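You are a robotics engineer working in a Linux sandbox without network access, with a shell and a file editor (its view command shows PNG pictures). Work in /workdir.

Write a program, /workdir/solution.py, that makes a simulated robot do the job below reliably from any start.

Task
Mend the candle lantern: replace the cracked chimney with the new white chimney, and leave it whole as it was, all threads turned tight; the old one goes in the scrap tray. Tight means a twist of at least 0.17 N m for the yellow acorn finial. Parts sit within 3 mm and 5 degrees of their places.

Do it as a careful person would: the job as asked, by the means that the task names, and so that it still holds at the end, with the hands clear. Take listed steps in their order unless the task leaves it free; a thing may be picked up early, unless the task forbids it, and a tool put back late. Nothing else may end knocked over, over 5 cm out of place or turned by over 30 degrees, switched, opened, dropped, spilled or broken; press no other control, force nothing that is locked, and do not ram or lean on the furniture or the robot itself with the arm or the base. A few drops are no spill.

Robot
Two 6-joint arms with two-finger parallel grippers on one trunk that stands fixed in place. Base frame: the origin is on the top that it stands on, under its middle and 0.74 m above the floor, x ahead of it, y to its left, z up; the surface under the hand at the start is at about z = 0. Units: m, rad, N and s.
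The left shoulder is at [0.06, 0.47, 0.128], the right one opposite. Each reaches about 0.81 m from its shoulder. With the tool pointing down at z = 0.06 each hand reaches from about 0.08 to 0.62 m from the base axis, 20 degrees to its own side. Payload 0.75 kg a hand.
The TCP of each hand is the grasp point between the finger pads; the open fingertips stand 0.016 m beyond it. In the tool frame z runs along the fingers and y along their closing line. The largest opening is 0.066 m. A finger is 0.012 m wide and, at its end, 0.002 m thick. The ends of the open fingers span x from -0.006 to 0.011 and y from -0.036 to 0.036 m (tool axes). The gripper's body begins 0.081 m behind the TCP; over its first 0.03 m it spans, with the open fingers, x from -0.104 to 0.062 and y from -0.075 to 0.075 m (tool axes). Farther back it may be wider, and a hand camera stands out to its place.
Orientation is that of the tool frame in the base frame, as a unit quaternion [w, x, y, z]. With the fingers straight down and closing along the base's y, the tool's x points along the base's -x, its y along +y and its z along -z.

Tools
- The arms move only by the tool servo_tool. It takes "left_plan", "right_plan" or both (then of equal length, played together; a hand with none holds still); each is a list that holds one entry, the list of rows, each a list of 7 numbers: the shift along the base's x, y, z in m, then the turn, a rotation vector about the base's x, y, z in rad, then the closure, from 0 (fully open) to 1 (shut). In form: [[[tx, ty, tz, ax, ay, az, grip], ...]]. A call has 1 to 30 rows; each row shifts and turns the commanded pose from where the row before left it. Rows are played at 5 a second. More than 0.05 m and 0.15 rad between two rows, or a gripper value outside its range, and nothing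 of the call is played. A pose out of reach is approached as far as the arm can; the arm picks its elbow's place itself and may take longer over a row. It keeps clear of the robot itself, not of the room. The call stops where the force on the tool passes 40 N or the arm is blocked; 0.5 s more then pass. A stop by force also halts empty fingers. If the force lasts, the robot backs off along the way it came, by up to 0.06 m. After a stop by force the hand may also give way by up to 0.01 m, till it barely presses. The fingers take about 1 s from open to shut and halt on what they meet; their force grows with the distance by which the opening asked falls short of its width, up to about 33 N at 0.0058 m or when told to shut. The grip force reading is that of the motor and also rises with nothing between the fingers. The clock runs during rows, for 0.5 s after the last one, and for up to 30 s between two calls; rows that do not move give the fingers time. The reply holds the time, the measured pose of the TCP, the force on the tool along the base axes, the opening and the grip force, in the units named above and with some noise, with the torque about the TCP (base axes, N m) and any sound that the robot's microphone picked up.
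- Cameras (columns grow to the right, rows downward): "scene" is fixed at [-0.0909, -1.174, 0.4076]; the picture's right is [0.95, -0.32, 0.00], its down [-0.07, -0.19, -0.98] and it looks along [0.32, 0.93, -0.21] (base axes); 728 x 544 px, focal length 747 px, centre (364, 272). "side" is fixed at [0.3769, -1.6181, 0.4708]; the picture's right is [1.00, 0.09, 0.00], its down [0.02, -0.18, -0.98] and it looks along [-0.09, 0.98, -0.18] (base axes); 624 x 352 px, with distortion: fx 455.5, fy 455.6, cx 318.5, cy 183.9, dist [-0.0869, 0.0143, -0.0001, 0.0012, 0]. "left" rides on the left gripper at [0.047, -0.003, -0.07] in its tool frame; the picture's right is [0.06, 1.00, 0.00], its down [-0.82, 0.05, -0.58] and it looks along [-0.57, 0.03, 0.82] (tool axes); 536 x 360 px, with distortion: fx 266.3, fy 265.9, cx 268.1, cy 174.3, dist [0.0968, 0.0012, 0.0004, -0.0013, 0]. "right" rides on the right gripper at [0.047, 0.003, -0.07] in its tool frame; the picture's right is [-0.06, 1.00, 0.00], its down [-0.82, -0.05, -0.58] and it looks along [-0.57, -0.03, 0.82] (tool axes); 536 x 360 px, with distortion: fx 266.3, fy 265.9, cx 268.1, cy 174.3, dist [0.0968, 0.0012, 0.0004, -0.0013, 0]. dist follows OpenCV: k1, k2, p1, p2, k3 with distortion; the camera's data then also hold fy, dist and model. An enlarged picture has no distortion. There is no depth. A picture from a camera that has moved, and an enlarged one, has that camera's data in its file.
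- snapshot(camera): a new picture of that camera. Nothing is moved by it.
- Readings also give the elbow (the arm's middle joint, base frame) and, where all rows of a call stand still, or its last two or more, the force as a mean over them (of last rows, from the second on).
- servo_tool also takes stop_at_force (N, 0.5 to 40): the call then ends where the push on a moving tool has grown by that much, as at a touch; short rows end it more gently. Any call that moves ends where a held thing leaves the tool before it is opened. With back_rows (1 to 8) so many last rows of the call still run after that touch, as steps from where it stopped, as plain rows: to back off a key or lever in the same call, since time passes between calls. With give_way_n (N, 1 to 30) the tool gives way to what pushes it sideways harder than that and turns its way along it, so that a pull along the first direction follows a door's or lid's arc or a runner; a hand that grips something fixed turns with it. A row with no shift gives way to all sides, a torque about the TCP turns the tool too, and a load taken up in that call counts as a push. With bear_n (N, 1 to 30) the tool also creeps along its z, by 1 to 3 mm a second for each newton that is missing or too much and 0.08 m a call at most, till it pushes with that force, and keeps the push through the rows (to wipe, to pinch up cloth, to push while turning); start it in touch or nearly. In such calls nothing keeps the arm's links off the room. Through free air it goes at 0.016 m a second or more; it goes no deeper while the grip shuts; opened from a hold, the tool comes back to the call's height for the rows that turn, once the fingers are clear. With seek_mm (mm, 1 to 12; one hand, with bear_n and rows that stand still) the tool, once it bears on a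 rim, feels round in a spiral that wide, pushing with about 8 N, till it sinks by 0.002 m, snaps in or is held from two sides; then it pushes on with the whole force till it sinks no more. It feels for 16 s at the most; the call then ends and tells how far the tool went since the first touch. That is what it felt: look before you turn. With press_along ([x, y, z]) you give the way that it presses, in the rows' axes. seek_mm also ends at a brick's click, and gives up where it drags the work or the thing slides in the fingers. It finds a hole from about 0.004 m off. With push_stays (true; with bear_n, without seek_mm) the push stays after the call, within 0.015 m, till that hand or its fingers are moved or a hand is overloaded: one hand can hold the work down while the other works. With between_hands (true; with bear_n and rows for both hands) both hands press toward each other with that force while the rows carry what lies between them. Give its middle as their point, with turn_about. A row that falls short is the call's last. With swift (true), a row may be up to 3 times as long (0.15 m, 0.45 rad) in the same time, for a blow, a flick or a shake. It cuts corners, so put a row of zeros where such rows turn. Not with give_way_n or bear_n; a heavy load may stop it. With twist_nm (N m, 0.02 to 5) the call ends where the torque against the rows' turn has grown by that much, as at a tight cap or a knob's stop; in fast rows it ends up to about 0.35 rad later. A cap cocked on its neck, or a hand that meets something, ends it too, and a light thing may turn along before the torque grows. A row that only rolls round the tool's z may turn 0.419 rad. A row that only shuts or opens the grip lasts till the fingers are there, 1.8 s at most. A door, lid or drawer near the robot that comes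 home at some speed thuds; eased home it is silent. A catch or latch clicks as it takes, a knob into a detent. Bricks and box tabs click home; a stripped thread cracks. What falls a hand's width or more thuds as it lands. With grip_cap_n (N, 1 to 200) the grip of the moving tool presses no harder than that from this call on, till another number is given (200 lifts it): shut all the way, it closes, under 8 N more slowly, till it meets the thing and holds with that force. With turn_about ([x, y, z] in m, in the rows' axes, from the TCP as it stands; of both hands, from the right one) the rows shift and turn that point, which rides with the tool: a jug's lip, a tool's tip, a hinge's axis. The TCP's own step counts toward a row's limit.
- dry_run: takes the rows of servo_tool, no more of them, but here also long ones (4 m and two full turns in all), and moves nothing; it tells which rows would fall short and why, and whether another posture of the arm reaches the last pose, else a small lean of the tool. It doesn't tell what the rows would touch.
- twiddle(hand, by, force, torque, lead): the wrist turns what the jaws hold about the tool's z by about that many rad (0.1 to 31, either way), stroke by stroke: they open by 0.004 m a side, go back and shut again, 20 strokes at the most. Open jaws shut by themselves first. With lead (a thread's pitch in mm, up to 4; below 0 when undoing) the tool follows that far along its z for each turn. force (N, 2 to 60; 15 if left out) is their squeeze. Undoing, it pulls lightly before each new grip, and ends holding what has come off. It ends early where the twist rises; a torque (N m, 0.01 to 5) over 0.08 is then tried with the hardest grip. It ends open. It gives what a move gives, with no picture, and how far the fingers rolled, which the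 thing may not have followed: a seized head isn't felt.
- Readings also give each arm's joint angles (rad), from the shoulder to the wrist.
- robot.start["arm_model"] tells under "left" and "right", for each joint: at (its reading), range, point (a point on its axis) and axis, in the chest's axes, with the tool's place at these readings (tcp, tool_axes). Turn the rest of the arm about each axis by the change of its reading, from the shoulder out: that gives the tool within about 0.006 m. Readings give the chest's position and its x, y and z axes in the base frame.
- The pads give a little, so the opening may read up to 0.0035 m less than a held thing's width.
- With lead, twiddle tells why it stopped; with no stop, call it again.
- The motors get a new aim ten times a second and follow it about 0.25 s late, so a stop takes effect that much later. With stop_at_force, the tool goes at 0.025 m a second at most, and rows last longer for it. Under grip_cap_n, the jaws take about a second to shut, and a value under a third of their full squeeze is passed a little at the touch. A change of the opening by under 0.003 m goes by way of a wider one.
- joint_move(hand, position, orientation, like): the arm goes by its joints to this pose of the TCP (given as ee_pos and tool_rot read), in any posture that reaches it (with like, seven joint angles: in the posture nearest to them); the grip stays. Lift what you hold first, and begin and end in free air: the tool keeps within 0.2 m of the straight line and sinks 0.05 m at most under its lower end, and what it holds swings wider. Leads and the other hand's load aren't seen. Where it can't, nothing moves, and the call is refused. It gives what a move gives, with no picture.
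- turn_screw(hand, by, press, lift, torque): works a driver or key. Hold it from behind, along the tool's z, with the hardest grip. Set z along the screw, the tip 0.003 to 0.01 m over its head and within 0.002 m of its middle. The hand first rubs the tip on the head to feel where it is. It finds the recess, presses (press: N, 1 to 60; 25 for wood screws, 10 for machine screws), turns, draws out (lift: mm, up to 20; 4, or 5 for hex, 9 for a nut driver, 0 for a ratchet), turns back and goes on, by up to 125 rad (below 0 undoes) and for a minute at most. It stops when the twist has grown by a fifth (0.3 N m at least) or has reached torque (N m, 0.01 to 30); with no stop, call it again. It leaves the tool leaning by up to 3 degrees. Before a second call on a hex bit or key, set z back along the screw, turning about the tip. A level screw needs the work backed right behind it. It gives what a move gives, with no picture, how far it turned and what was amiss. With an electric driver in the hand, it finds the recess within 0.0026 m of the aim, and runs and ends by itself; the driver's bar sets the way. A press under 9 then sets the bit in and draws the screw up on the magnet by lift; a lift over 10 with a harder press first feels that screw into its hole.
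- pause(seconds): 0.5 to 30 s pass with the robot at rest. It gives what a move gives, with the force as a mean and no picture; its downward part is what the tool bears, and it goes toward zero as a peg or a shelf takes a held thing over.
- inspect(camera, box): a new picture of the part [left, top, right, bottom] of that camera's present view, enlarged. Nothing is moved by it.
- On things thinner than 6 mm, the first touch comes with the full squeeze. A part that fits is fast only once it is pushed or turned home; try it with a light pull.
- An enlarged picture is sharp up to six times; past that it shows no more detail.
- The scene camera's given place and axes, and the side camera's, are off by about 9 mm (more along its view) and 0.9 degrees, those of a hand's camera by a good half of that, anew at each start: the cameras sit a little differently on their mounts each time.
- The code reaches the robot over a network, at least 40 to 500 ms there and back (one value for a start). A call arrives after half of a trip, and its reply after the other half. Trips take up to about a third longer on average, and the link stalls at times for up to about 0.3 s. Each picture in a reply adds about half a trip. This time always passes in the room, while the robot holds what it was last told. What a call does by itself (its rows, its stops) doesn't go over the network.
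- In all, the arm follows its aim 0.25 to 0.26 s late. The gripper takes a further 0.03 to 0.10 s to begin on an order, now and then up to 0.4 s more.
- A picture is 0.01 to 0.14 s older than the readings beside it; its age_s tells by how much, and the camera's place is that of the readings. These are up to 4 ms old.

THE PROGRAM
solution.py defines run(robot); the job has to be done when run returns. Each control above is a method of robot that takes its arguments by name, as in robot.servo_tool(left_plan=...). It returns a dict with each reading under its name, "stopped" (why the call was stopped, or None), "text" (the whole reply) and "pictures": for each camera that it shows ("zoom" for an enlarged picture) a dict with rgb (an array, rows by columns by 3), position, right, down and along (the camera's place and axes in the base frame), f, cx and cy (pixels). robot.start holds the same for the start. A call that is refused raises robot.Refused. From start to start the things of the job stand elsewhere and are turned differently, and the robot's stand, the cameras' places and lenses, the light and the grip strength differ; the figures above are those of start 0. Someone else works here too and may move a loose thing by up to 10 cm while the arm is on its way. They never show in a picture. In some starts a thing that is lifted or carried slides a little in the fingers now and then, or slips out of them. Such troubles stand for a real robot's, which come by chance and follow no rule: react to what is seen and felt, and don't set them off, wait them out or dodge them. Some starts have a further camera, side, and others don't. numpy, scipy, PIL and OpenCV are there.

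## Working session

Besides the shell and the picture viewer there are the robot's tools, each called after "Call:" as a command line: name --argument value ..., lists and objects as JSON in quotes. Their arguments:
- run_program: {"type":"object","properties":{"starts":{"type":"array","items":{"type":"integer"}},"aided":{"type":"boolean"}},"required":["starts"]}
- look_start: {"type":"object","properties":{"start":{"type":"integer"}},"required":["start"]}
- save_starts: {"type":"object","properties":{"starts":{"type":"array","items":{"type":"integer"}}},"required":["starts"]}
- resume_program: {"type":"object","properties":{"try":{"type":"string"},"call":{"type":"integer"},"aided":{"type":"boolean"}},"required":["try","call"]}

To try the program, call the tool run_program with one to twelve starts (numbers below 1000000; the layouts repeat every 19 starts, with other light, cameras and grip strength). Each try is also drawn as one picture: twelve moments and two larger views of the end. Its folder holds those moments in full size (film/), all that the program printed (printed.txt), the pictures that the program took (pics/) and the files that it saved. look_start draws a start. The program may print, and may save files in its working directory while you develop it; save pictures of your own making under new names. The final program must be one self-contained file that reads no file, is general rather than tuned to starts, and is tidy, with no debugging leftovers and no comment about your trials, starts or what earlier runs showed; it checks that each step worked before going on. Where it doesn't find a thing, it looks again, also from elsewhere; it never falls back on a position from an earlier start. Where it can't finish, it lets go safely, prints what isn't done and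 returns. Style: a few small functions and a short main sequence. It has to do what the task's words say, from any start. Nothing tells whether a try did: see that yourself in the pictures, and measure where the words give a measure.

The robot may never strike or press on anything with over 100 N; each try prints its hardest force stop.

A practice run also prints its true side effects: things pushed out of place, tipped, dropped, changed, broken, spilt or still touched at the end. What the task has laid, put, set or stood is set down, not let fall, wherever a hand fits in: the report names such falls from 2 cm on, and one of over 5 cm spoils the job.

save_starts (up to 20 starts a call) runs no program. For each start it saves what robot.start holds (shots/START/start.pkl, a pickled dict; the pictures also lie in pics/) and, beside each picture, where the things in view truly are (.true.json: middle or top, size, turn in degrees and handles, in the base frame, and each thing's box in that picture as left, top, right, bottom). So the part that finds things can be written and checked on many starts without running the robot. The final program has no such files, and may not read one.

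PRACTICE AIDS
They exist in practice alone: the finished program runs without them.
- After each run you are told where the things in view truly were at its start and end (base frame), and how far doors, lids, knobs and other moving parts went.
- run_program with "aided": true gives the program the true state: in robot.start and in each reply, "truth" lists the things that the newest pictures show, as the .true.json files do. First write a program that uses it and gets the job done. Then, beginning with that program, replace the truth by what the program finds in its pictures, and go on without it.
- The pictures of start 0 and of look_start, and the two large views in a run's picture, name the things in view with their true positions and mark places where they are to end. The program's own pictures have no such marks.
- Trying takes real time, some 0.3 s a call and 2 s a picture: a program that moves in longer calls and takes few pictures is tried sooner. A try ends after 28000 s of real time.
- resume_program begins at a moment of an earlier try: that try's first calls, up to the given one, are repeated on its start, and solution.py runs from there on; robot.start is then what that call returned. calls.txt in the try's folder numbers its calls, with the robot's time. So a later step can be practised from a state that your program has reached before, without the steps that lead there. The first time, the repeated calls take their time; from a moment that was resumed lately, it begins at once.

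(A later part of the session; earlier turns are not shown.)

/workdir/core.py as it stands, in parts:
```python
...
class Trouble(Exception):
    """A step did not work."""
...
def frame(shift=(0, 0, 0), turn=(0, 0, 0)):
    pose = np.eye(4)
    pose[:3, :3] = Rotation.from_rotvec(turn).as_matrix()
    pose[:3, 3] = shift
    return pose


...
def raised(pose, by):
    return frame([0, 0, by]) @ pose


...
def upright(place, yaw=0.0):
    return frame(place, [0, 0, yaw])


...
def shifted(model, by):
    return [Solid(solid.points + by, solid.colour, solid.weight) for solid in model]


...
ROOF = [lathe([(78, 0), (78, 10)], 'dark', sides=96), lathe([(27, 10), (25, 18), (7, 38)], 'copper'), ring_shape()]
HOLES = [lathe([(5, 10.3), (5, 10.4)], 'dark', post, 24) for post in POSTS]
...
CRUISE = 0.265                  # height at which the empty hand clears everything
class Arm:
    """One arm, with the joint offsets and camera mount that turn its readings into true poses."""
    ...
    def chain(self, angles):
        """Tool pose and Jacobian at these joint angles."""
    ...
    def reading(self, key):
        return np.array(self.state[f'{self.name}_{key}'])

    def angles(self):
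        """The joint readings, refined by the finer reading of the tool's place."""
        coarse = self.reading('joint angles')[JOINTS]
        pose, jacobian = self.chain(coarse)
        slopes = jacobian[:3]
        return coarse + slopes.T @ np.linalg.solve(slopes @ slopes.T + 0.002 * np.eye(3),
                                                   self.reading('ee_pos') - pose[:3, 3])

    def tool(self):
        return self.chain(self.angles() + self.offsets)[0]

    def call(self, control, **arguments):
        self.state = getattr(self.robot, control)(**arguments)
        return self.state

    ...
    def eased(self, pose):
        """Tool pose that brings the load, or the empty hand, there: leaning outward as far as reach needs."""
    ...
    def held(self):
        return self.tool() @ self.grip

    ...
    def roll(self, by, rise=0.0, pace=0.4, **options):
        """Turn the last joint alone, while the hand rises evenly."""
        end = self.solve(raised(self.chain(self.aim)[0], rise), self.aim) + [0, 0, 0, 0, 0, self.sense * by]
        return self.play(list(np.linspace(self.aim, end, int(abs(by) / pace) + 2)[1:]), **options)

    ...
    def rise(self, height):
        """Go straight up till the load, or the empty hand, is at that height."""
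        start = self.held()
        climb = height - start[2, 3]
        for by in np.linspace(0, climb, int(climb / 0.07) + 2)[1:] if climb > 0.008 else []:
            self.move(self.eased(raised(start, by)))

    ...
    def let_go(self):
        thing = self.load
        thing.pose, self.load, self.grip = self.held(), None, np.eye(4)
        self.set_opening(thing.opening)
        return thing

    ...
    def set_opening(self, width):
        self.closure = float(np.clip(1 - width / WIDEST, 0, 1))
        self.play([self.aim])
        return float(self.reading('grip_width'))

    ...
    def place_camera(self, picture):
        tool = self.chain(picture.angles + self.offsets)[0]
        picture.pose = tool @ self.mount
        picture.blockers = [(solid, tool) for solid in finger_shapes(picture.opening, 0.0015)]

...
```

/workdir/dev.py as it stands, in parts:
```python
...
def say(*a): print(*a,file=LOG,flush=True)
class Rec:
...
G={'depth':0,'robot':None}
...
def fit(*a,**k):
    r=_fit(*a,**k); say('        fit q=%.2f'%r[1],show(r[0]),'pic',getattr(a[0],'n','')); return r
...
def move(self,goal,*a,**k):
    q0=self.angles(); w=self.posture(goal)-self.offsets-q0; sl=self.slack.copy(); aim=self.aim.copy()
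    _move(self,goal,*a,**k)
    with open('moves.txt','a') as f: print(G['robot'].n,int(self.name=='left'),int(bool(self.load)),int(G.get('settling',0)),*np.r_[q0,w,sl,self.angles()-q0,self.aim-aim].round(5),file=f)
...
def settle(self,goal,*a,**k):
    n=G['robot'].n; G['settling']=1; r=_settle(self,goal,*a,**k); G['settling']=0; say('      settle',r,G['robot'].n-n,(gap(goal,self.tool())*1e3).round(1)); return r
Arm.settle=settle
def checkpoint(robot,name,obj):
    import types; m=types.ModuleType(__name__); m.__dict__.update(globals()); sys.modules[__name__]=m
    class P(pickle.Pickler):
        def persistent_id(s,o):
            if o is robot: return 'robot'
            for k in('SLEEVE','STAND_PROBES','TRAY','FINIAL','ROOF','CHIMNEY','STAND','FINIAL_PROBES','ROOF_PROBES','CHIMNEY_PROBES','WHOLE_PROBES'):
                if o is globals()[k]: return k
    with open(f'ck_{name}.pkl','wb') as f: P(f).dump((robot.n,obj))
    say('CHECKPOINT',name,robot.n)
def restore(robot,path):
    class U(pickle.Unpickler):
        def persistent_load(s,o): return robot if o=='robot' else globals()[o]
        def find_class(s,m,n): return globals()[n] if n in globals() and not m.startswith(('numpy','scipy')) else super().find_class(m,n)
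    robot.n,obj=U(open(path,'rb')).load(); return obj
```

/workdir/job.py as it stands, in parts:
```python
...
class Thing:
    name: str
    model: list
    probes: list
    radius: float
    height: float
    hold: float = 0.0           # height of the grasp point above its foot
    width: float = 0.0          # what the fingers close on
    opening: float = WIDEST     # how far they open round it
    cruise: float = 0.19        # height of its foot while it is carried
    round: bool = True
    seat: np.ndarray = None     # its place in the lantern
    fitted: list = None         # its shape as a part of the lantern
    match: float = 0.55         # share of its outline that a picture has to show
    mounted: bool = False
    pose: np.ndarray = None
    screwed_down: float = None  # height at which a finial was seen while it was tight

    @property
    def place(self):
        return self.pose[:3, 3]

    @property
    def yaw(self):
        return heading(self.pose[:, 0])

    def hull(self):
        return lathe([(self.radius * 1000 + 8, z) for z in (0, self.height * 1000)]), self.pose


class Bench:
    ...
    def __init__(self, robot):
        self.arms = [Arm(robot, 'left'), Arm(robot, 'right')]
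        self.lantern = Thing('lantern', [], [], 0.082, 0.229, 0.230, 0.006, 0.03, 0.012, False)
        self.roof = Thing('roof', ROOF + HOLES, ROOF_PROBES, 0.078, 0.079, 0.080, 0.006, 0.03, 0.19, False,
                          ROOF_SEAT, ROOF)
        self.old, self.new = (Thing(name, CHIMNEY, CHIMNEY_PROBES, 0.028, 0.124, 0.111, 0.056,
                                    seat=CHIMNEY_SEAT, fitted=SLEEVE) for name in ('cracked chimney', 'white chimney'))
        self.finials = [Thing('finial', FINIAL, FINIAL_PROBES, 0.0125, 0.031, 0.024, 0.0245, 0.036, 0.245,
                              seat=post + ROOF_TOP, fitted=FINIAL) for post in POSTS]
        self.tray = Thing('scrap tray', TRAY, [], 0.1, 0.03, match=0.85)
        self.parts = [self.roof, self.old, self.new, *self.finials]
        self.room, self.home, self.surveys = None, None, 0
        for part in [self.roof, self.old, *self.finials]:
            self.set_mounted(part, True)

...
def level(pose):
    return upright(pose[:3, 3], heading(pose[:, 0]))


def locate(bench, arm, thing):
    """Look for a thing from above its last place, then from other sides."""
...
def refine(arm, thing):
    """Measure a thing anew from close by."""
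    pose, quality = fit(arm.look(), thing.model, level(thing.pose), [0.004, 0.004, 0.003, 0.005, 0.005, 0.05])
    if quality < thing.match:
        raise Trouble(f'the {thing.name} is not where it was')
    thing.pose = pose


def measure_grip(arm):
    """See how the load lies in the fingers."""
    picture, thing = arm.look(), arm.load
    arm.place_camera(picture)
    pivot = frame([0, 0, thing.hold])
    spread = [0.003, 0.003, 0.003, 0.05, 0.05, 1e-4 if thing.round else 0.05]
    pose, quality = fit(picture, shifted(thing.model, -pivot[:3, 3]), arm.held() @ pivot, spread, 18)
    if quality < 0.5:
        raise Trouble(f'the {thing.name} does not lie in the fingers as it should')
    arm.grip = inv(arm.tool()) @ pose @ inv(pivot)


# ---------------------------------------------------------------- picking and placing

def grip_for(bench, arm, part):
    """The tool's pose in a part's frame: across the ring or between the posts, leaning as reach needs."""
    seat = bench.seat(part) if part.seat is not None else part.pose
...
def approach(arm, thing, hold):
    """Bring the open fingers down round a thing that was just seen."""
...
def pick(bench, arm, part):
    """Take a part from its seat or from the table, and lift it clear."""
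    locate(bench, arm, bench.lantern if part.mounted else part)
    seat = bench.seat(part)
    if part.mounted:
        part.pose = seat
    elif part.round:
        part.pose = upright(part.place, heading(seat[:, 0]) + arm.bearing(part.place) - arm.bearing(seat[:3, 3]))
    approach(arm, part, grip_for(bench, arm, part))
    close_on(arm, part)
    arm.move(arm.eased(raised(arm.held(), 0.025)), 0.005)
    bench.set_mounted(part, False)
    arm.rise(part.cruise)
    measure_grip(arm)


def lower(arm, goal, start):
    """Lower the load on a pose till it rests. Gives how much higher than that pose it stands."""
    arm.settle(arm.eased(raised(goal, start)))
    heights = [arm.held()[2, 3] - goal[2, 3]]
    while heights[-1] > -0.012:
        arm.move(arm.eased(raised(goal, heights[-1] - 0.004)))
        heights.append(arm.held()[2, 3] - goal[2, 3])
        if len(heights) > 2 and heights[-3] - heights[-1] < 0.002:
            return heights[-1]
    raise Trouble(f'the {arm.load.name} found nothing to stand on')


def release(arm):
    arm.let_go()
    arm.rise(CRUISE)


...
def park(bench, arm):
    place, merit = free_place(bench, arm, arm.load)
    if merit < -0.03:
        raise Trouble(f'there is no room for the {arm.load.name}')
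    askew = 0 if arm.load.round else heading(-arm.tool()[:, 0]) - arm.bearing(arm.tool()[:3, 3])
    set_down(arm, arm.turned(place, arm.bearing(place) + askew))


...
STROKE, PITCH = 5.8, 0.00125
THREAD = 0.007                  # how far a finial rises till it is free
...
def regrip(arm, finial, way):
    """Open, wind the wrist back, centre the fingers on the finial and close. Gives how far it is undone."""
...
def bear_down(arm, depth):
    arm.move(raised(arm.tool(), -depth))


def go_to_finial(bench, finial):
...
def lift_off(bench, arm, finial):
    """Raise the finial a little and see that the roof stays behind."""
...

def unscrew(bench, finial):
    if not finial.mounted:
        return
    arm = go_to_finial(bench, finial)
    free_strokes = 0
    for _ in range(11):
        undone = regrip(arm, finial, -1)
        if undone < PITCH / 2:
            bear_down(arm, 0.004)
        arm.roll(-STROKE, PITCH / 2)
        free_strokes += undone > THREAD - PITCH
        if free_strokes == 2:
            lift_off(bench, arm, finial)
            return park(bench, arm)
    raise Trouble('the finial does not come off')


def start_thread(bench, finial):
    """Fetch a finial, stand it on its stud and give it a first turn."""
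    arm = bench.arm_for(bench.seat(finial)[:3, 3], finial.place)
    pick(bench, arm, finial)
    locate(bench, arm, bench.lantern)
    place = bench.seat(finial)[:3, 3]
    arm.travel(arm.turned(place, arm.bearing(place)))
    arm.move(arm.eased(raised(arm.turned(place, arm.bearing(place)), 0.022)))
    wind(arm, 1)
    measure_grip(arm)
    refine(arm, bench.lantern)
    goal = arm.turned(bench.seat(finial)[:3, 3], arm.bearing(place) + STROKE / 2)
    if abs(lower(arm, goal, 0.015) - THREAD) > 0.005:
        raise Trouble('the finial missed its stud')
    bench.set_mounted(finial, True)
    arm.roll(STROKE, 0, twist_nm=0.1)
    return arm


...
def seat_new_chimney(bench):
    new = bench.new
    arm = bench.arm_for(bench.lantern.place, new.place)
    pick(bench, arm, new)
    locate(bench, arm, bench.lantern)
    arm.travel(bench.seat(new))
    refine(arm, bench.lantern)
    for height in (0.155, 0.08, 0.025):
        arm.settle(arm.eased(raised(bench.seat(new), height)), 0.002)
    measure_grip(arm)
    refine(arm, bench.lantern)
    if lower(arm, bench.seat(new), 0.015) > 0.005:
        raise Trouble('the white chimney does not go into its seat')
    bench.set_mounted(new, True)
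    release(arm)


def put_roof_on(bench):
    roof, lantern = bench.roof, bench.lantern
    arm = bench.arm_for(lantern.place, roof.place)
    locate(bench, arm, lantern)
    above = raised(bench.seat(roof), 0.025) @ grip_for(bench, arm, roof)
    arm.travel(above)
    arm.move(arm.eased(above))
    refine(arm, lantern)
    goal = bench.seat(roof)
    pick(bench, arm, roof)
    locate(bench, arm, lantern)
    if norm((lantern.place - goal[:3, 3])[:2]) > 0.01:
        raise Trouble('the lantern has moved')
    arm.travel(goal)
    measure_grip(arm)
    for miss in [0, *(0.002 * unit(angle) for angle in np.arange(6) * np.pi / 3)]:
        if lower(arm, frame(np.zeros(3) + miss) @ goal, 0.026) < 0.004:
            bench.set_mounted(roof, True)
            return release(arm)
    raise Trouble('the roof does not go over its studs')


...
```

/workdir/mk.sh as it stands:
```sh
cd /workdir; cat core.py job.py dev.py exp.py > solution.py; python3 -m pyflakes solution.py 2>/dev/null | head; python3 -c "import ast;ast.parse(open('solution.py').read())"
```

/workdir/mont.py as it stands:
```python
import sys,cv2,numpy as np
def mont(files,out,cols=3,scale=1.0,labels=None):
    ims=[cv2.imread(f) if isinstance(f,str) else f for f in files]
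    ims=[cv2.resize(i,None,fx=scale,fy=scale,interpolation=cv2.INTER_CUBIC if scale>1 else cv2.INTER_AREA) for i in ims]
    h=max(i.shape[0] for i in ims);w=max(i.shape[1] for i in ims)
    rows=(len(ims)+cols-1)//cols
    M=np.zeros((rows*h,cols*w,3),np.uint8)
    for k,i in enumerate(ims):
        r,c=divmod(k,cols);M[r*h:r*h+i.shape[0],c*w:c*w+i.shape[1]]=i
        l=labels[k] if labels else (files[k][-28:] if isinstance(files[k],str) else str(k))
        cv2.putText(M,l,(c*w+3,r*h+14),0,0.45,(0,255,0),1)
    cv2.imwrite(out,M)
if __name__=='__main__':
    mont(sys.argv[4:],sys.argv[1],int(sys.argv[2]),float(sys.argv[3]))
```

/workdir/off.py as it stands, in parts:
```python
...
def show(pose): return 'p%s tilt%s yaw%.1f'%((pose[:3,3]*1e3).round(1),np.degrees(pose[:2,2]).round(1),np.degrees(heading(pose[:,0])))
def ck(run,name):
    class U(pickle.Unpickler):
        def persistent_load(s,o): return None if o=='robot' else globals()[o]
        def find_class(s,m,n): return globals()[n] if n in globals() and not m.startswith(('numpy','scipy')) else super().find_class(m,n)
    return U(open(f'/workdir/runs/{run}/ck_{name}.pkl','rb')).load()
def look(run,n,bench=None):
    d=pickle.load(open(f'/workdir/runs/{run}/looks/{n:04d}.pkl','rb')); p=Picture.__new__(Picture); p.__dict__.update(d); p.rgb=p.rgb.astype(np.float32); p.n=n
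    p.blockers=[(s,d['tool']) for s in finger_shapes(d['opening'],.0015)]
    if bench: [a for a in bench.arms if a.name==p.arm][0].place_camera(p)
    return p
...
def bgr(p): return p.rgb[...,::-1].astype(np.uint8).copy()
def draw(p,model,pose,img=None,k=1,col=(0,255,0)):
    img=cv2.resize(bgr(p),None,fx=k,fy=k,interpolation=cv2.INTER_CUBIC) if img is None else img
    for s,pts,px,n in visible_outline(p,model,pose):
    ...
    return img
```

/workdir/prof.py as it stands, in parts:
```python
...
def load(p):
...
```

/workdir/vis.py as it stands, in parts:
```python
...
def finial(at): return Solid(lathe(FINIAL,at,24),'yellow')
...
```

View /workdir/v/a.png

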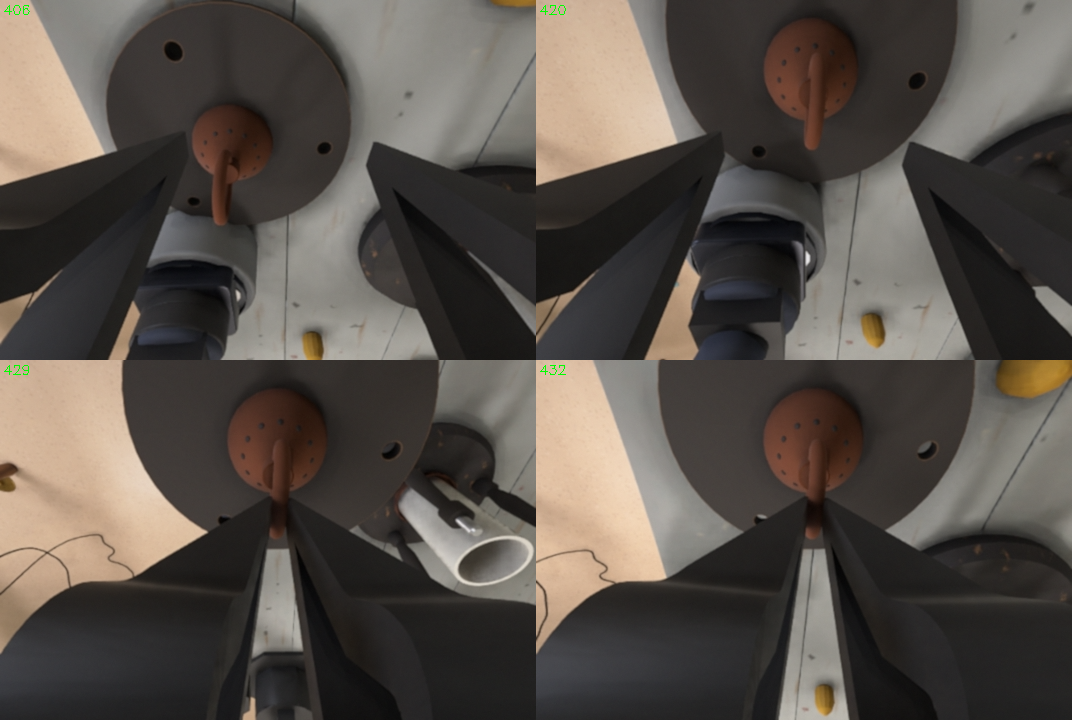

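```bash
cd /workdir; cat > t28.py <<'E'
from off import *
run='021_start3'; ims=[]
for n in(429,432):
    p=look(run,n); held=p.tool@p.grip
    print([ (t['name'],t['centre'],t['tilt'],t['yaw'],t['foot_top_z']) for t in p.truth if 'roof' in t['name']], show(held))
    ims.append(draw(p,ROOF+HOLES,held,k=1))
run='021_start8'
for n in (162,170): ims.append(bgr(look(run,n))); print([ (t['centre'],t['tilt'],t['yaw'],t['foot_top_z']) for t in look(run,n).truth if 'finial' in t['name']])
mont(ims,'v/a.png',2)
E
python3 t28.py; grep -n "measure_grip  held" runs/021_start3/log.txt | cut -c1-220
```

```text
[('round lantern roof', [0.039, 0.121, 0.214], 5, -94.0, [0.168, 0.261])] p[ 36.1 116.5 188. ] tilt[0.1 0.3] yaw-94.4
[('round lantern roof', [0.068, 0.158, 0.066], 5, -89.0, [0.019, 0.113])] p[ 64.1 154.2  39.7] tilt[-0.   0.1] yaw-89.7
[([0.111, 0.16, 0.016], 0, -123.0, [0.0, 0.031]), ([0.256, 0.107, 0.182], 0, 91.0, [0.167, 0.198]), ([0.26, -0.001, 0.175], 0, -88.0, [0.16, 0.191])]
[([0.111, 0.16, 0.016], 0, -123.0, [0.0, 0.031]), ([0.238, 0.079, 0.172], 90, 174.0, [0.154, 0.19]), ([0.26, -0.001, 0.175], 0, -87.0, [0.16, 0.191])]
243:      < measure_grip  held p[178.1 249.9  32. ] tilt[-0.9  1.2] yaw-81.2 intool p[  1.    0.2 -27.2] tilt[-1.8 -0.3] yaw-19.4 TRUE [0.183, 0.249] z0.03 tilt2 yaw-77.0
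399:      < measure_grip  held p[179.9 193.   36. ] tilt[ 0.4 -0.1] yaw-105.3 intool p[  0.9   0.2 -23.3] tilt[ 0.3 -0.1] yaw-38.7 TRUE [0.183, 0.192] z0.036 tilt0 yaw-108.0
546:      < measure_grip  held p[ 108.9 -163.5   39. ] tilt[0.1 0.2] yaw-98.4 intool p[  0.2  -0.3 -23.6] tilt[-0.5  0.2] yaw-178.9 TRUE [0.112, -0.165] z0.038 tilt1 yaw-111.0
592:    < measure_grip  held p[222.8  15.2 188.1] tilt[-0.1  0.2] yaw-75.9 intool p[ -3.8  -0.1 -80.5] tilt[0.1 0. ] yaw0.5 TRUE [0.223, 0.014] z0.187 tilt0 yaw-77.0
599:      < measure_grip  held p[ 64.8 151.3  46.1] tilt[-0.1  1.1] yaw-94.6 intool p[ -3.8  -0.1 -80.5] tilt[0.2 0. ] yaw0.6 TRUE [0.067, 0.153] z0.044 tilt1 yaw-96.0
653:    < measure_grip  held p[220.8   4.2 189.5] tilt[-2.1 -6.4] yaw-75.8 intool p[   0.3    0.5 -109. ] tilt[-0.5 -0.4] yaw-150.1 TRUE [0.219, -0.001] z0.184 tilt7 yaw-76.0
659:    < measure_grip  held p[ 324.8 -287.8   43. ] tilt[-0.2 -0.1] yaw-115.4 intool p[   0.3    0.4 -109. ] tilt[-0.5 -0.4] yaw-150.1 TRUE [0.328, -0.287] z0.044 tilt0 yaw-116.0
718:    < measure_grip  held p[370.1 125.3 188.2] tilt[-1.   0.9] yaw-54.6 intool p[  -0.7    0.5 -112.5] tilt[-0.1 -0.3] yaw-30.0 TRUE [0.371, 0.122] z0.187 tilt1 yaw176.0
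741:  < measure_grip  held p[222.5   8.3  47.6] tilt[0.3 0.1] yaw-76.5 intool p[  -1.     0.5 -112.4] tilt[ 0.  -0.2] yaw-30.0 TRUE [0.224, 0.006] z0.046 tilt0 yaw154.0
```

View /workdir/v/a.png

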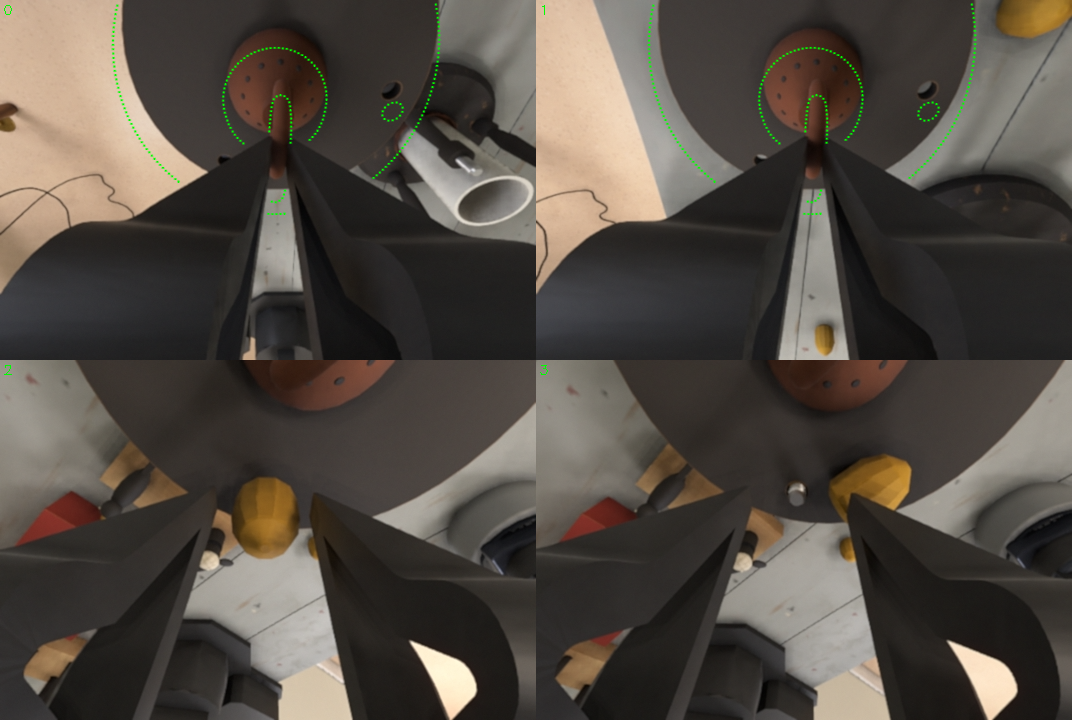

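```bash
cd /workdir; sed -n 562,600p runs/021_start3/log.txt | grep "servo" | cut -c1-150 | tail -14; grep -n "< regrip" runs/021_start3/log.txt | awk '{printf "%s ",$4}'; echo; grep "< refine" runs/021_start3/log.txt | head -30 | cut -c1-120
```

```text
        [283] servo r t=557.7  p [0.3024, -0.4715, 0.315] q [1.646, 1.831, -0.047] F [-4.4, 0.3, -4.6] Tz -0.04 w 0.0355 0.0  
        [284] servo l t=558.9  p [0.3131, 0.4714, 0.3158] q [1.627, 1.808, -0.017] F [-1.6, -1.0, -2.0] Tz 0.04 w 0.0659 0.1  
        [285] servo l t=563.9  p [0.1953, 0.0609, 0.2614] q [1.141, 1.726, -0.003] F [-2.0, 8.2, -5.0] Tz 0.02 w 0.0659 0.0  
        [287] servo l t=568.0  p [0.219, 0.0037, 0.2643] q [0.665, 1.899, -0.117] F [-3.7, 11.3, -6.1] Tz 0.03 w 0.0659 0.2  
        [288] servo l t=569.5  p [0.2202, -0.004, 0.2556] q [0.646, 1.888, -0.127] F [-0.7, 3.7, -1.1] Tz 0.05 w 0.0659 0.1  
        [290] servo l t=571.0  p [0.2205, -0.004, 0.2555] q [0.646, 1.888, -0.127] F [-3.6, 8.0, -3.9] Tz 0.04 w 0.0301 0.0  
        [291] servo l t=572.3  p [0.2233, -0.0017, 0.2555] q [0.641, 1.899, -0.117] F [0.3, 0.4, 1.3] Tz -0.01 w 0.0301 0.1  
        [292] servo l t=574.0  p [0.2239, -0.0069, 0.2306] q [0.744, 1.812, -0.117] F [5.7, -15.1, 6.1] Tz 0.02 w 0.0301 0.0  
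        [293] servo l t=575.3  p [0.2228, -0.003, 0.2329] q [0.792, 1.785, -0.117] F [4.2, -13.9, 4.8] Tz 0.03 w 0.0301 0.0  
        [294] servo l t=576.6  p [0.2224, -0.0031, 0.233] q [0.794, 1.785, -0.117] F [2.0, -3.5, 1.1] Tz 0.04 w 0.0055 32.8  
        [295] servo l t=578.6  p [0.2211, 0.0003, 0.2578] q [0.681, 1.874, -0.119] F [-4.7, 11.7, -8.1] Tz -0.06 w 0.0055 33.1  
        [296] servo l t=580.3  p [0.22, 0.0038, 0.2705] q [0.614, 1.93, -0.119] F [-3.7, 11.6, -8.7] Tz -0.02 w 0.0055 33.2  
        [298] servo l t=585.6  p [0.0595, 0.1287, 0.2996] q [1.41, 1.751, -0.115] F [-0.3, -7.7, 1.5] Tz -0.04 w 0.0055 32.7  
        [299] servo l t=588.7  p [0.061, 0.1418, 0.1283] q [2.007, 1.157, -0.117] F [-0.5, -0.2, 1.7] Tz 0.02 w 0.0055 33.4  
0.0000 0.0014 0.0026 0.0037 0.0048 0.0059 0.0071 0.0000 0.0015 0.0020 0.0035 0.0048 0.0055 0.0069 0.0072 0.0000 0.0014 0.0023 0.0033 0.0044 0.0055 0.0067 0.0072 
      < refine  p[284.4  22.2 160.9] tilt[-0. -0.] yaw-79.3 TRUE [0.285, 0.02] z0.16 tilt0 yaw-80.0
    < refine  p[284.4  21.3 160.9] tilt[0. 0.] yaw-79.2 TRUE [0.285, 0.02] z0.16 tilt0 yaw-80.0
    < refine  p[284.4  21.8 162.3] tilt[0.  0.1] yaw-107.5 TRUE [0.285, 0.02] z0.161 tilt0 yaw-108.0
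    < refine  p[284.9  20.5 163.5] tilt[0. 0.] yaw-135.7 TRUE [0.285, 0.019] z0.162 tilt0 yaw-136.0
    < refine  p[284.7  21.  164.5] tilt[0. 0.] yaw-163.8 TRUE [0.285, 0.02] z0.163 tilt0 yaw-163.0
    < refine  p[285.4  22.2 165.7] tilt[-0.  0.] yaw167.9 TRUE [0.285, 0.021] z0.165 tilt0 yaw170.0
    < refine  p[285.5  22.9 166.8] tilt[0. 0.] yaw139.9 TRUE [0.286, 0.021] z0.166 tilt0 yaw143.0
    < refine  p[286.5  22.1 168. ] tilt[0. 0.] yaw111.0 TRUE [0.287, 0.021] z0.167 tilt0 yaw115.0
      < refine  p[186.5  59.3 161.5] tilt[0. 0.] yaw-79.4 TRUE [0.188, 0.058] z0.16 tilt0 yaw-80.0
    < refine  p[186.2  58.1 160.9] tilt[0. 0.] yaw-79.7 TRUE [0.188, 0.058] z0.16 tilt0 yaw-80.0
    < refine  p[186.5  58.1 162.3] tilt[ 0. -0.] yaw-108.2 TRUE [0.188, 0.058] z0.161 tilt0 yaw-105.0
    < refine  p[186.1  58.  162.9] tilt[0. 0.] yaw-136.9 TRUE [0.187, 0.057] z0.162 tilt0 yaw-133.0
    < refine  p[186.2  57.6 164.4] tilt[-0. -0.] yaw-165.4 TRUE [0.187, 0.057] z0.163 tilt0 yaw-162.0
    < refine  p[184.1  55.7 165.7] tilt[-0. -0.] yaw165.7 TRUE [0.185, 0.055] z0.165 tilt0 yaw168.0
    < refine  p[183.1  55.2 166.4] tilt[0. 0.] yaw137.6 TRUE [0.184, 0.055] z0.166 tilt0 yaw139.0
    < refine  p[182.7  56.4 167.8] tilt[0. 0.] yaw109.9 TRUE [0.184, 0.056] z0.167 tilt0 yaw109.0
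    < refine  p[180.8  53.7 168.1] tilt[0. 0.] yaw81.5 TRUE [0.182, 0.054] z0.167 tilt0 yaw80.0
      < refine  p[203.8 -51.3 160.9] tilt[-0.  0.] yaw-77.4 TRUE [0.205, -0.052] z0.16 tilt0 yaw-78.0
    < refine  p[203.  -50.5 160.5] tilt[ 0. -0.] yaw-77.5 TRUE [0.205, -0.052] z0.16 tilt0 yaw-78.0
    < refine  p[203.1 -50.3 161.9] tilt[ 0. -0.] yaw-106.1 TRUE [0.205, -0.052] z0.161 tilt0 yaw-109.0
    < refine  p[203.7 -51.3 162.8] tilt[ 0. -0.] yaw-134.2 TRUE [0.205, -0.052] z0.162 tilt0 yaw-138.0
    < refine  p[203.  -51.7 163.8] tilt[ 0. -0.] yaw-162.3 TRUE [0.204, -0.053] z0.163 tilt0 yaw-169.0
    < refine  p[204.3 -51.2 164.9] tilt[ 0. -0.] yaw169.4 TRUE [0.206, -0.051] z0.165 tilt0 yaw162.0
    < refine  p[204.9 -51.4 166. ] tilt[ 0. -0.] yaw141.4 TRUE [0.207, -0.052] z0.166 tilt0 yaw132.0
    < refine  p[205.9 -51.3 167.2] tilt[ 0. -0.] yaw113.5 TRUE [0.207, -0.052] z0.167 tilt0 yaw103.0
    < refine  p[205.6 -50.6 167.7] tilt[ 0. -0.] yaw85.2 TRUE [0.207, -0.052] z0.167 tilt0 yaw73.0
      < refine  p[225.1   8.8 150.4] tilt[-0.  -0.1] yaw-76.3 TRUE [0.225, 0.008] z0.15 tilt0 yaw-77.0
      < refine  p[223.7   6.9  25.5] tilt[-0.1 -0.2] yaw-76.3 TRUE [0.225, 0.007] z0.024 tilt0 yaw-77.0
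      < refine  p[376.7 117.9   0.8] tilt[-0.1  0.1] yaw-54.6 TRUE [0.38, 0.114] z0.0 tilt0 yaw176.0
  < refine  p[223.9   9.5   0.8] tilt[ 0.1 -0. ] yaw-76.7 TRUE [0.225, 0.007] z0.0 tilt0 yaw-77.0
```

```bash
cd /workdir; python3 - <<'E'
j=open('job.py').read()
a=j.index('def measure_grip(');b=j.index('# ---------------------------------------------------------------- picking')
j=j[:a]+'''def measure_grip(arm):
    """See how the load lies in the fingers. Gives how far it has slid down since it was last seen."""
    picture, thing, expected = arm.look(), arm.load, arm.held()
    arm.place_camera(picture)
    pivot = frame([0, 0, thing.hold])
    model, spread = shifted(thing.model, -pivot[:3, 3]), [0.003, 0.003, 0.01, 0.1, 0.1, 1e-4 if thing.round else 0.05]
    fits = [fit(picture, model, expected @ pivot, spread, 28 if slide else 18, start=raised(expected @ pivot, -slide))
            for slide in (0, 0.005, 0.011)]
    pose, quality = max(fits, key=lambda pair: pair[1])
    if quality < 0.5:
        raise Trouble(f'the {thing.name} does not lie in the fingers as it should')
    arm.grip = inv(arm.tool()) @ pose @ inv(pivot)
    return expected[2, 3] - arm.held()[2, 3]


'''+j[b:]
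open('job.py','w').write(j)
E
cat > t29.py <<'E'
from off import *
run='021_start3'; b=ck(run,'7')[1]
for n in(429,432):
    p=look(run,n); held=p.tool@p.grip; pivot=frame([0,0,.08]); model=shifted(ROOF+HOLES,-pivot[:3,3])
    for slide in (0,.005,.011):
      for reach in (18,28,40):
        r,q=fit(p,model,held@pivot,[.003,.003,.01,.1,.1,.05],reach,start=raised(held@pivot,-slide)); print(n,slide,reach,round(q,2),show(r),show(r@inv(pivot)))
    print(show(held@pivot))
E
python3 t29.py
cp exp.py exp_main.py
cat > exp.py <<'E'
def run(robot):
    robot=G['robot']=Rec(robot)
    b=restore(robot,'/workdir/runs/021_start3/ck_5.pkl')
    arm=b.arms[0]; roof=b.roof
    for hold in (.084,.080,.077,.074,.071,.068,.064,.060):
        roof.hold=hold
        locate(b,arm,roof) if hold==.084 else None
        if hold==.084: approach(arm,roof,grip_for(b,arm,roof))
        else:
            refine(arm,roof); arm.settle(level(roof.pose)@grip_for(b,arm,roof),.001)
        w=arm.set_opening(0); w2=arm.set_opening(0); arm.load, arm.grip = roof, inv(arm.tool()) @ roof.pose; roof.width=0.002
        g=arm.grip[2,3]
        arm.move(raised(arm.tool(),.02),.005); s=measure_grip(arm)
        print(hold,round(g,4),'w',w,w2,arm.reading('grip_width'),'slid',round(s,4),show(frame(turn=[0,np.pi,0])@arm.grip))
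        lower(arm,upright(roof.place*[1,1,0],roof.yaw),.008); arm.let_go()
    arm.rise(CRUISE); print(arm.set_opening(0))
E
sh mk.sh
```

```text
429 0 18 0.71 p[ 36.4 116.8 255.4] tilt[-1. -5.] yaw-93.2 p[ 37.8 123.8 175.7] tilt[-1. -5.] yaw-93.2
429 0 28 0.71 p[ 36.4 116.8 255.4] tilt[-1. -5.] yaw-93.2 p[ 37.8 123.8 175.7] tilt[-1. -5.] yaw-93.2
429 0 40 0.71 p[ 36.4 116.8 255.4] tilt[-1. -5.] yaw-93.2 p[ 37.8 123.8 175.7] tilt[-1. -5.] yaw-93.2
429 0.005 18 0.71 p[ 36.4 116.8 255.4] tilt[-1. -5.] yaw-93.2 p[ 37.8 123.8 175.7] tilt[-1. -5.] yaw-93.2
429 0.005 28 0.71 p[ 36.4 116.8 255.4] tilt[-1. -5.] yaw-93.2 p[ 37.8 123.8 175.7] tilt[-1. -5.] yaw-93.2
429 0.005 40 0.71 p[ 36.4 116.8 255.4] tilt[-1. -5.] yaw-93.2 p[ 37.8 123.8 175.7] tilt[-1. -5.] yaw-93.2
429 0.011 18 0.71 p[ 36.4 116.8 255.4] tilt[-1. -5.] yaw-93.2 p[ 37.8 123.8 175.7] tilt[-1. -5.] yaw-93.2
429 0.011 28 0.71 p[ 36.4 116.8 255.4] tilt[-1. -5.] yaw-93.2 p[ 37.8 123.8 175.7] tilt[-1. -5.] yaw-93.2
429 0.011 40 0.71 p[ 36.4 116.8 255.4] tilt[-1. -5.] yaw-93.2 p[ 37.8 123.8 175.7] tilt[-1. -5.] yaw-93.2
p[ 36.3 117.  268. ] tilt[0.1 0.3] yaw-94.4
432 0 18 0.83 p[ 64.3 154.3 107. ] tilt[-0.7 -5.2] yaw-88.5 p[ 65.2 161.6  27.3] tilt[-0.7 -5.2] yaw-88.5
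432 0 28 0.83 p[ 64.3 154.3 107. ] tilt[-0.7 -5.2] yaw-88.5 p[ 65.2 161.6  27.3] tilt[-0.7 -5.2] yaw-88.5
432 0 40 0.83 p[ 64.3 154.3 107. ] tilt[-0.7 -5.2] yaw-88.5 p[ 65.2 161.6  27.3] tilt[-0.7 -5.2] yaw-88.5
432 0.005 18 0.83 p[ 64.3 154.3 107. ] tilt[-0.7 -5.2] yaw-88.5 p[ 65.2 161.6  27.3] tilt[-0.7 -5.2] yaw-88.5
432 0.005 28 0.83 p[ 64.3 154.3 107. ] tilt[-0.7 -5.2] yaw-88.5 p[ 65.2 161.6  27.3] tilt[-0.7 -5.2] yaw-88.5
432 0.005 40 0.83 p[ 64.3 154.3 107. ] tilt[-0.7 -5.2] yaw-88.5 p[ 65.2 161.6  27.3] tilt[-0.7 -5.2] yaw-88.5
432 0.011 18 0.83 p[ 64.3 154.3 107. ] tilt[-0.7 -5.2] yaw-88.5 p[ 65.2 161.6  27.3] tilt[-0.7 -5.2] yaw-88.5
432 0.011 28 0.83 p[ 64.3 154.3 107. ] tilt[-0.7 -5.2] yaw-88.5 p[ 65.2 161.6  27.3] tilt[-0.7 -5.2] yaw-88.5
432 0.011 40 0.83 p[ 64.3 154.3 107. ] tilt[-0.7 -5.2] yaw-88.5 p[ 65.2 161.6  27.3] tilt[-0.7 -5.2] yaw-88.5
p[ 64.1 154.3 119.7] tilt[-0.   0.1] yaw-89.7
```

Call:
resume_program --try "021_start3" --call 312 --aided true

```text
start 3: the program crashed; ended at 656 s after 41 calls; force stops 0; side effects: lantern roof is still touched; picture: runs/022_start3/film.png
truly, at the start (base frame, m): black candle lantern middle [0.224, 0.008, 0.084], turned -80.0 degrees; white chimney middle [0.38, 0.114, 0.062], turned 176.0 degrees; round lantern roof middle [0.224, 0.008, 0.189], turned -80.0 degrees; yellow acorn finial middle [0.285, 0.02, 0.175], turned -80.0 degrees; yellow acorn finial middle [0.184, 0.056, 0.175], turned -80.0 degrees; yellow acorn finial middle [0.203, -0.05, 0.175], turned -80.0 degrees; cracked chimney middle [0.224, 0.008, 0.086], turned -80.0 degrees; scrap tray top [0.325, -0.29, 0.004], turned -90.0 degrees; black dowel leg middle [0.301, 0.564, 0.048], turned -90.0 degrees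; red drilled plinth middle [0.335, 0.4, 0.02], turned -90.0 degrees; woolly sheep body middle [0.405, 0.595, 0.03], turned -90.0 degrees; finished sample sheep middle [0.565, 0.42, 0.097], turned -102.0 degrees; black dowel leg middle [0.301, 0.616, 0.048], turned -90.0 degrees; black dowel leg middle [0.249, 0.564, 0.048], turned -90.0 degrees; scrap tray middle [0.325, -0.29, 0.015], turned -90.0 degrees; black dowel leg middle [0.249, 0.616, 0.048], turned -90.0 degrees
truly, at the end (base frame, m): black candle lantern middle [0.227, 0.007, 0.084], turned -78.0 degrees; white chimney middle [0.38, 0.114, 0.062], turned 176.0 degrees; round lantern roof middle [0.07, 0.161, 0.039], turned -95.0 degrees; yellow acorn finial middle [0.18, 0.254, 0.016], turned -77.0 degrees; yellow acorn finial middle [0.18, 0.198, 0.016], turned -109.0 degrees; yellow acorn finial middle [0.111, -0.169, 0.016], turned -114.0 degrees; cracked chimney middle [0.227, 0.007, 0.086], turned -78.0 degrees; scrap tray top [0.325, -0.29, 0.004], turned -90.0 degrees; black sheep head middle [0.26, 0.242, 0.041], turned -90.0 degrees; wooden crow middle [0.35, 0.224, 0.041], turned -90.0 degrees; scrap tray middle [0.325, -0.29, 0.015], turned -90.0 degrees; red drilled plinth middle [0.335, 0.4, 0.02], turned -90.0 degrees; black dowel leg middle [0.249, 0.564, 0.048], turned -90.0 degrees
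0.084 0.0854 w 0.0054 0.0054 0.0054 slid -0.0003 p[ -4.   -0.1 -85.2] tilt[ 0.3 -0. ] yaw0.6
0.08 0.0789 w 0.0056 0.0056 0.0056 slid 0.0001 p[ -3.1   0.  -79. ] tilt[ 0.5 -0.2] yaw0.8
Traceback (most recent call last):
  File "solution.py", line 1289, in run
    lower(arm,upright(roof.place*[1,1,0],roof.yaw),.008); arm.let_go()
    ~~~~~^^^^^^^^^^^^^^^^^^^^^^^^^^^^^^^^^^^^^^^^^^^^^^^
  File "solution.py", line 1222, in g
    try: r=f(*a,**k)
           ~^^^^^^^^
  File "solution.py", line 913, in lower
    raise Trouble(f'the {arm.load.name} found nothing to stand on')
<run_path>.Trouble: the roof found nothing to stand on
```

```bash
cd /workdir; tail -42 runs/022_start3/log.txt | cut -c1-170
```

```text
> lower left p[ 66.4 160.4   0. ] tilt[ 0. -0.] yaw-94.5 0.0080 t=622.1 n=326
        [327] servo l t=624.1  p [0.0624, 0.1479, 0.0942] q [2.086, 1.056, -0.119] F [-0.5, -0.3, 0.7] Tz -0.02 w 0.0054 32.8  
        [328] servo l t=625.4  p [0.0638, 0.1489, 0.0956] q [2.091, 1.058, -0.133] F [0.3, -7.2, -1.8] Tz -0.03 w 0.0054 32.9  
        [329] servo l t=626.6  p [0.0625, 0.1498, 0.093] q [2.093, 1.056, -0.112] F [0.9, 1.0, -0.2] Tz 0.01 w 0.0054 33.1  
        [330] servo l t=627.9  p [0.0622, 0.1501, 0.0952] q [2.093, 1.059, -0.131] F [0.7, -1.0, -6.1] Tz -0.03 w 0.0054 32.9  
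        [331] servo l t=629.2  p [0.0631, 0.1486, 0.0942] q [2.087, 1.059, -0.124] F [0.2, 5.4, -1.5] Tz 0.03 w 0.0054 32.6  
      settle True 5 [-0.3  0.5  0.4 -2.6  0.5 -0.5]
        [332] servo l t=630.5  p [0.063, 0.149, 0.0902] q [2.098, 1.042, -0.124] F [0.0, -0.4, 1.9] Tz 0.03 w 0.0054 33.1  
        [333] servo l t=631.7  p [0.0627, 0.1481, 0.0871] q [2.1, 1.031, -0.124] F [1.1, -0.9, 5.3] Tz -0.01 w 0.0054 32.4  
        [334] servo l t=633.0  p [0.0627, 0.1482, 0.0871] q [2.105, 1.025, -0.124] F [0.1, 0.9, 14.3] Tz -0.03 w 0.0054 33.1  
        [335] servo l t=634.3  p [0.0626, 0.148, 0.0866] q [2.11, 1.016, -0.124] F [-0.5, 5.4, 20.2] Tz 0.04 w 0.0054 32.7  
< lower -0.0002
        [336] servo l t=635.5  p [0.0628, 0.1489, 0.0816] q [2.119, 1.004, -0.124] F [0.5, -0.8, 2.5] Tz -0.02 w 0.0305 0.1  
> refine left roof t=635.5 n=336
        fit q=0.87 p[ 66.7 159.2   0.7] tilt[-0.1  0. ] yaw-95.0 pic 337
< refine  p[ 66.7 159.2   0.7] tilt[-0.1  0. ] yaw-95.0 TRUE [0.07, 0.16] z0.0 tilt0 yaw-95.0
> grip_for  left roof t=635.5 n=337
< grip_for p[ 3.  0. 80.] tilt[0. 0.] yaw180.0
      settle True 0 [ 0.3 -0.5  0.6 11.8 -0.2  2.1]
        [338] servo l t=637.2  p [0.063, 0.1491, 0.0811] q [2.119, 1.004, -0.124] F [-0.4, 1.6, 5.4] Tz 0.01 w 0.0056 33.2  
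        [339] servo l t=638.0  p [0.063, 0.1491, 0.0811] q [2.119, 1.004, -0.124] F [-0.2, 0.7, 7.1] Tz -0.02 w 0.0056 33.2  
        [340] servo l t=640.1  p [0.0632, 0.1504, 0.1007] q [2.084, 1.077, -0.122] F [-0.6, -0.7, -6.6] Tz 0.0 w 0.0056 33.3  
> measure_grip left t=640.1 n=340
        fit q=0.86 p[ 66.5 160.6 100.2] tilt[-0.3 -0.1] yaw-94.3 pic 341
        fit q=0.86 p[ 66.5 160.6 100.2] tilt[-0.3 -0.1] yaw-94.3 pic 341
        fit q=0.86 p[ 66.5 160.6 100.2] tilt[-0.3 -0.1] yaw-94.3 pic 341
< measure_grip 0.0001 held p[ 66.9 160.8  20.2] tilt[-0.3 -0.1] yaw-94.3 intool p[ -3.1   0.  -79. ] tilt[ 0.5 -0.2] yaw0.8 TRUE [0.07, 0.161] z0.019 tilt0 yaw-95.0
> lower left p[ 66.9 160.8   0. ] tilt[ 0. -0.] yaw-94.3 0.0080 t=640.1 n=341
        [342] servo l t=642.0  p [0.063, 0.1492, 0.0884] q [2.107, 1.03, -0.122] F [-0.5, -1.1, 0.7] Tz -0.04 w 0.0056 32.6  
        [343] servo l t=643.3  p [0.0643, 0.1513, 0.0892] q [2.11, 1.033, -0.138] F [-0.1, -4.9, -3.7] Tz -0.02 w 0.0056 32.6  
        [344] servo l t=644.5  p [0.0635, 0.1506, 0.0877] q [2.11, 1.03, -0.12] F [1.3, 4.0, -0.7] Tz 0.0 w 0.0056 33.2  
      settle True 3 [ 0.1 -0.1  0.8 -0.9 -0.1 -8.2]
        [345] servo l t=645.8  p [0.0634, 0.1501, 0.0841] q [2.115, 1.016, -0.133] F [-0.5, -1.6, 1.4] Tz 0.01 w 0.0056 33.1  
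        [346] servo l t=647.1  p [0.0634, 0.1498, 0.0812] q [2.122, 1.002, -0.127] F [-0.5, -0.8, 2.6] Tz -0.04 w 0.0056 33.0  
        [347] servo l t=648.4  p [0.0635, 0.1497, 0.0809] q [2.122, 1.002, -0.122] F [-0.6, 0.9, 13.2] Tz 0.01 w 0.0056 32.6  
        [348] servo l t=649.7  p [0.0632, 0.1496, 0.0779] q [2.128, 0.99, -0.126] F [0.2, 1.7, 14.8] Tz -0.01 w 0.0034 32.8  
        [349] servo l t=651.0  p [0.0632, 0.1496, 0.0759] q [2.135, 0.979, -0.126] F [0.3, 3.8, 13.9] Tz -0.03 w 0.0027 32.3  
        [350] servo l t=652.2  p [0.0631, 0.1498, 0.0733] q [2.135, 0.976, -0.133] F [-0.9, 3.0, 14.1] Tz 0.08 w 0.0027 33.1  
        [351] servo l t=653.5  p [0.063, 0.1498, 0.0714] q [2.136, 0.97, -0.124] F [1.0, 5.2, 19.5] Tz 0.03 w 0.0021 33.0  
        [352] servo l t=654.8  p [0.063, 0.1489, 0.0687] q [2.145, 0.951, -0.129] F [-2.0, 2.5, 16.0] Tz 0.1 w 0.0021 33.2  
        [353] servo l t=656.1  p [0.0631, 0.1488, 0.0659] q [2.147, 0.944, -0.129] F [-1.6, 1.5, 17.3] Tz 0.09 w 0.0013 33.2  
! lower TROUBLE the roof found nothing to stand on
```

```bash
cd /workdir; cp exp_main.py exp.py; python3 - <<'E'
c=open('core.py').read()
c=c.replace('''    def call(self, control''','''    def support(self):
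        """The upward force on the hand, as the shoulder's motor feels it."""
        lever = self.chain(self.angles())[1][:, 1]
        return lever @ np.r_[self.reading('contact_force'), self.reading('wrist_torque')] / lever[2]

    def call(self, control''')
open('core.py','w').write(c)
j=open('job.py').read()
j=j.replace('''    model, spread = shifted(thing.model, -pivot[:3, 3]), [0.003, 0.003, 0.01, 0.1, 0.1, 1e-4 if thing.round else 0.05]
    fits = [fit(picture, model, expected @ pivot, spread, 28 if slide else 18, start=raised(expected @ pivot, -slide))
            for slide in (0, 0.005, 0.011)]
''','''    model, spread = shifted(thing.model, -pivot[:3, 3]), [0.003, 0.003, 0.01, 0.1, 0.1, 1e-4 if thing.round else 0.05]
    fits = [fit(picture, model, expected @ pivot, spread, 18, start=raised(expected @ pivot, -slide))
            for slide in (0, 0.006, 0.012)]
''')
j=j.replace("0.229, 0.230, 0.006, 0.03, 0.012, False)","0.229, 0.226, 0.0055, 0.03, 0.012, False)").replace("0.079, 0.080, 0.006, 0.03, 0.19","0.079, 0.076, 0.0055, 0.03, 0.19")
j=j.replace("0.0125, 0.031, 0.024, 0.0245","0.0125, 0.031, 0.022, 0.0245")
a=j.index('def lower(');b=j.index('def release(')
j=j[:a]+'''def lower(arm, goal, start):
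    """Lower the load on a pose till it rests. Gives how much higher than that pose it stands."""
    arm.settle(arm.eased(raised(goal, start)))
    heights, supports = [arm.held()[2, 3] - goal[2, 3]], []
    while heights[-1] > -0.012:
        arm.move(arm.eased(raised(goal, heights[-1] - 0.004)))
        heights.append(arm.held()[2, 3] - goal[2, 3])
        supports.append(arm.support())
        if len(supports) > 1 and (supports[-1] > supports[0] + 6 or heights[-3] - heights[-1] < 0.001):
            return heights[-1]
    raise Trouble(f'the {arm.load.name} found nothing to stand on')


'''+j[b:]
a=j.index('def unscrew(');b=j.index('def start_thread(')
j=j[:a]+'''def unscrew(bench, finial):
    """Turn a finial off, bearing on it all the while, and stand it on the table."""
    if not finial.mounted:
        return
    arm = go_to_finial(bench, finial)
    for _ in range(12):
        undone = regrip(arm, finial, -1)
        stroke = STROKE if finial.turned else STROKE / 2
        bear_down(arm, 0.001 if finial.turned else 0.004)
        arm.roll(-stroke, PITCH / 2)
        finial.turned += stroke
        if finial.turned * PITCH / (2 * np.pi) > THREAD and undone > THREAD - 1.5 * PITCH:
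            lift_off(bench, arm, finial)
            return park(bench, arm)
    raise Trouble('the finial does not come off')


'''+j[b:]
j=j.replace("    screwed_down: float = None ","    turned: float = 0.0         # how far a finial has been turned off\n    screwed_down: float = None ")
j=j.replace('''    arm.rise(part.cruise)
    measure_grip(arm)
''','''    arm.rise(part.cruise)
    return measure_grip(arm)


def fetch(bench, arm, part):
    """Pick a part that is to go into the lantern, for which it has to sit well in the fingers."""
    if pick(bench, arm, part) > 0.006:
        raise Trouble(f'the {part.name} has slid in the fingers')
''')
j=j.replace('''    pick(bench, arm, finial)
''','''    fetch(bench, arm, finial)
''').replace('''    pick(bench, arm, new)
''','''    fetch(bench, arm, new)
''').replace('''    pick(bench, arm, roof)
''','''    fetch(bench, arm, roof)
''')
open('job.py','w').write(j)
d=open('dev.py').read()
d=d.replace("def checkpoint(","_support=Arm.support\ndef support(self):\n    r=_support(self); say('          support %.1f z %.1f'%(r,self.held()[2,3]*1e3)); return r\nArm.support=support\ndef checkpoint(")
open('dev.py','w').write(d)
E
sh mk.sh
```

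```text
(no output)
```

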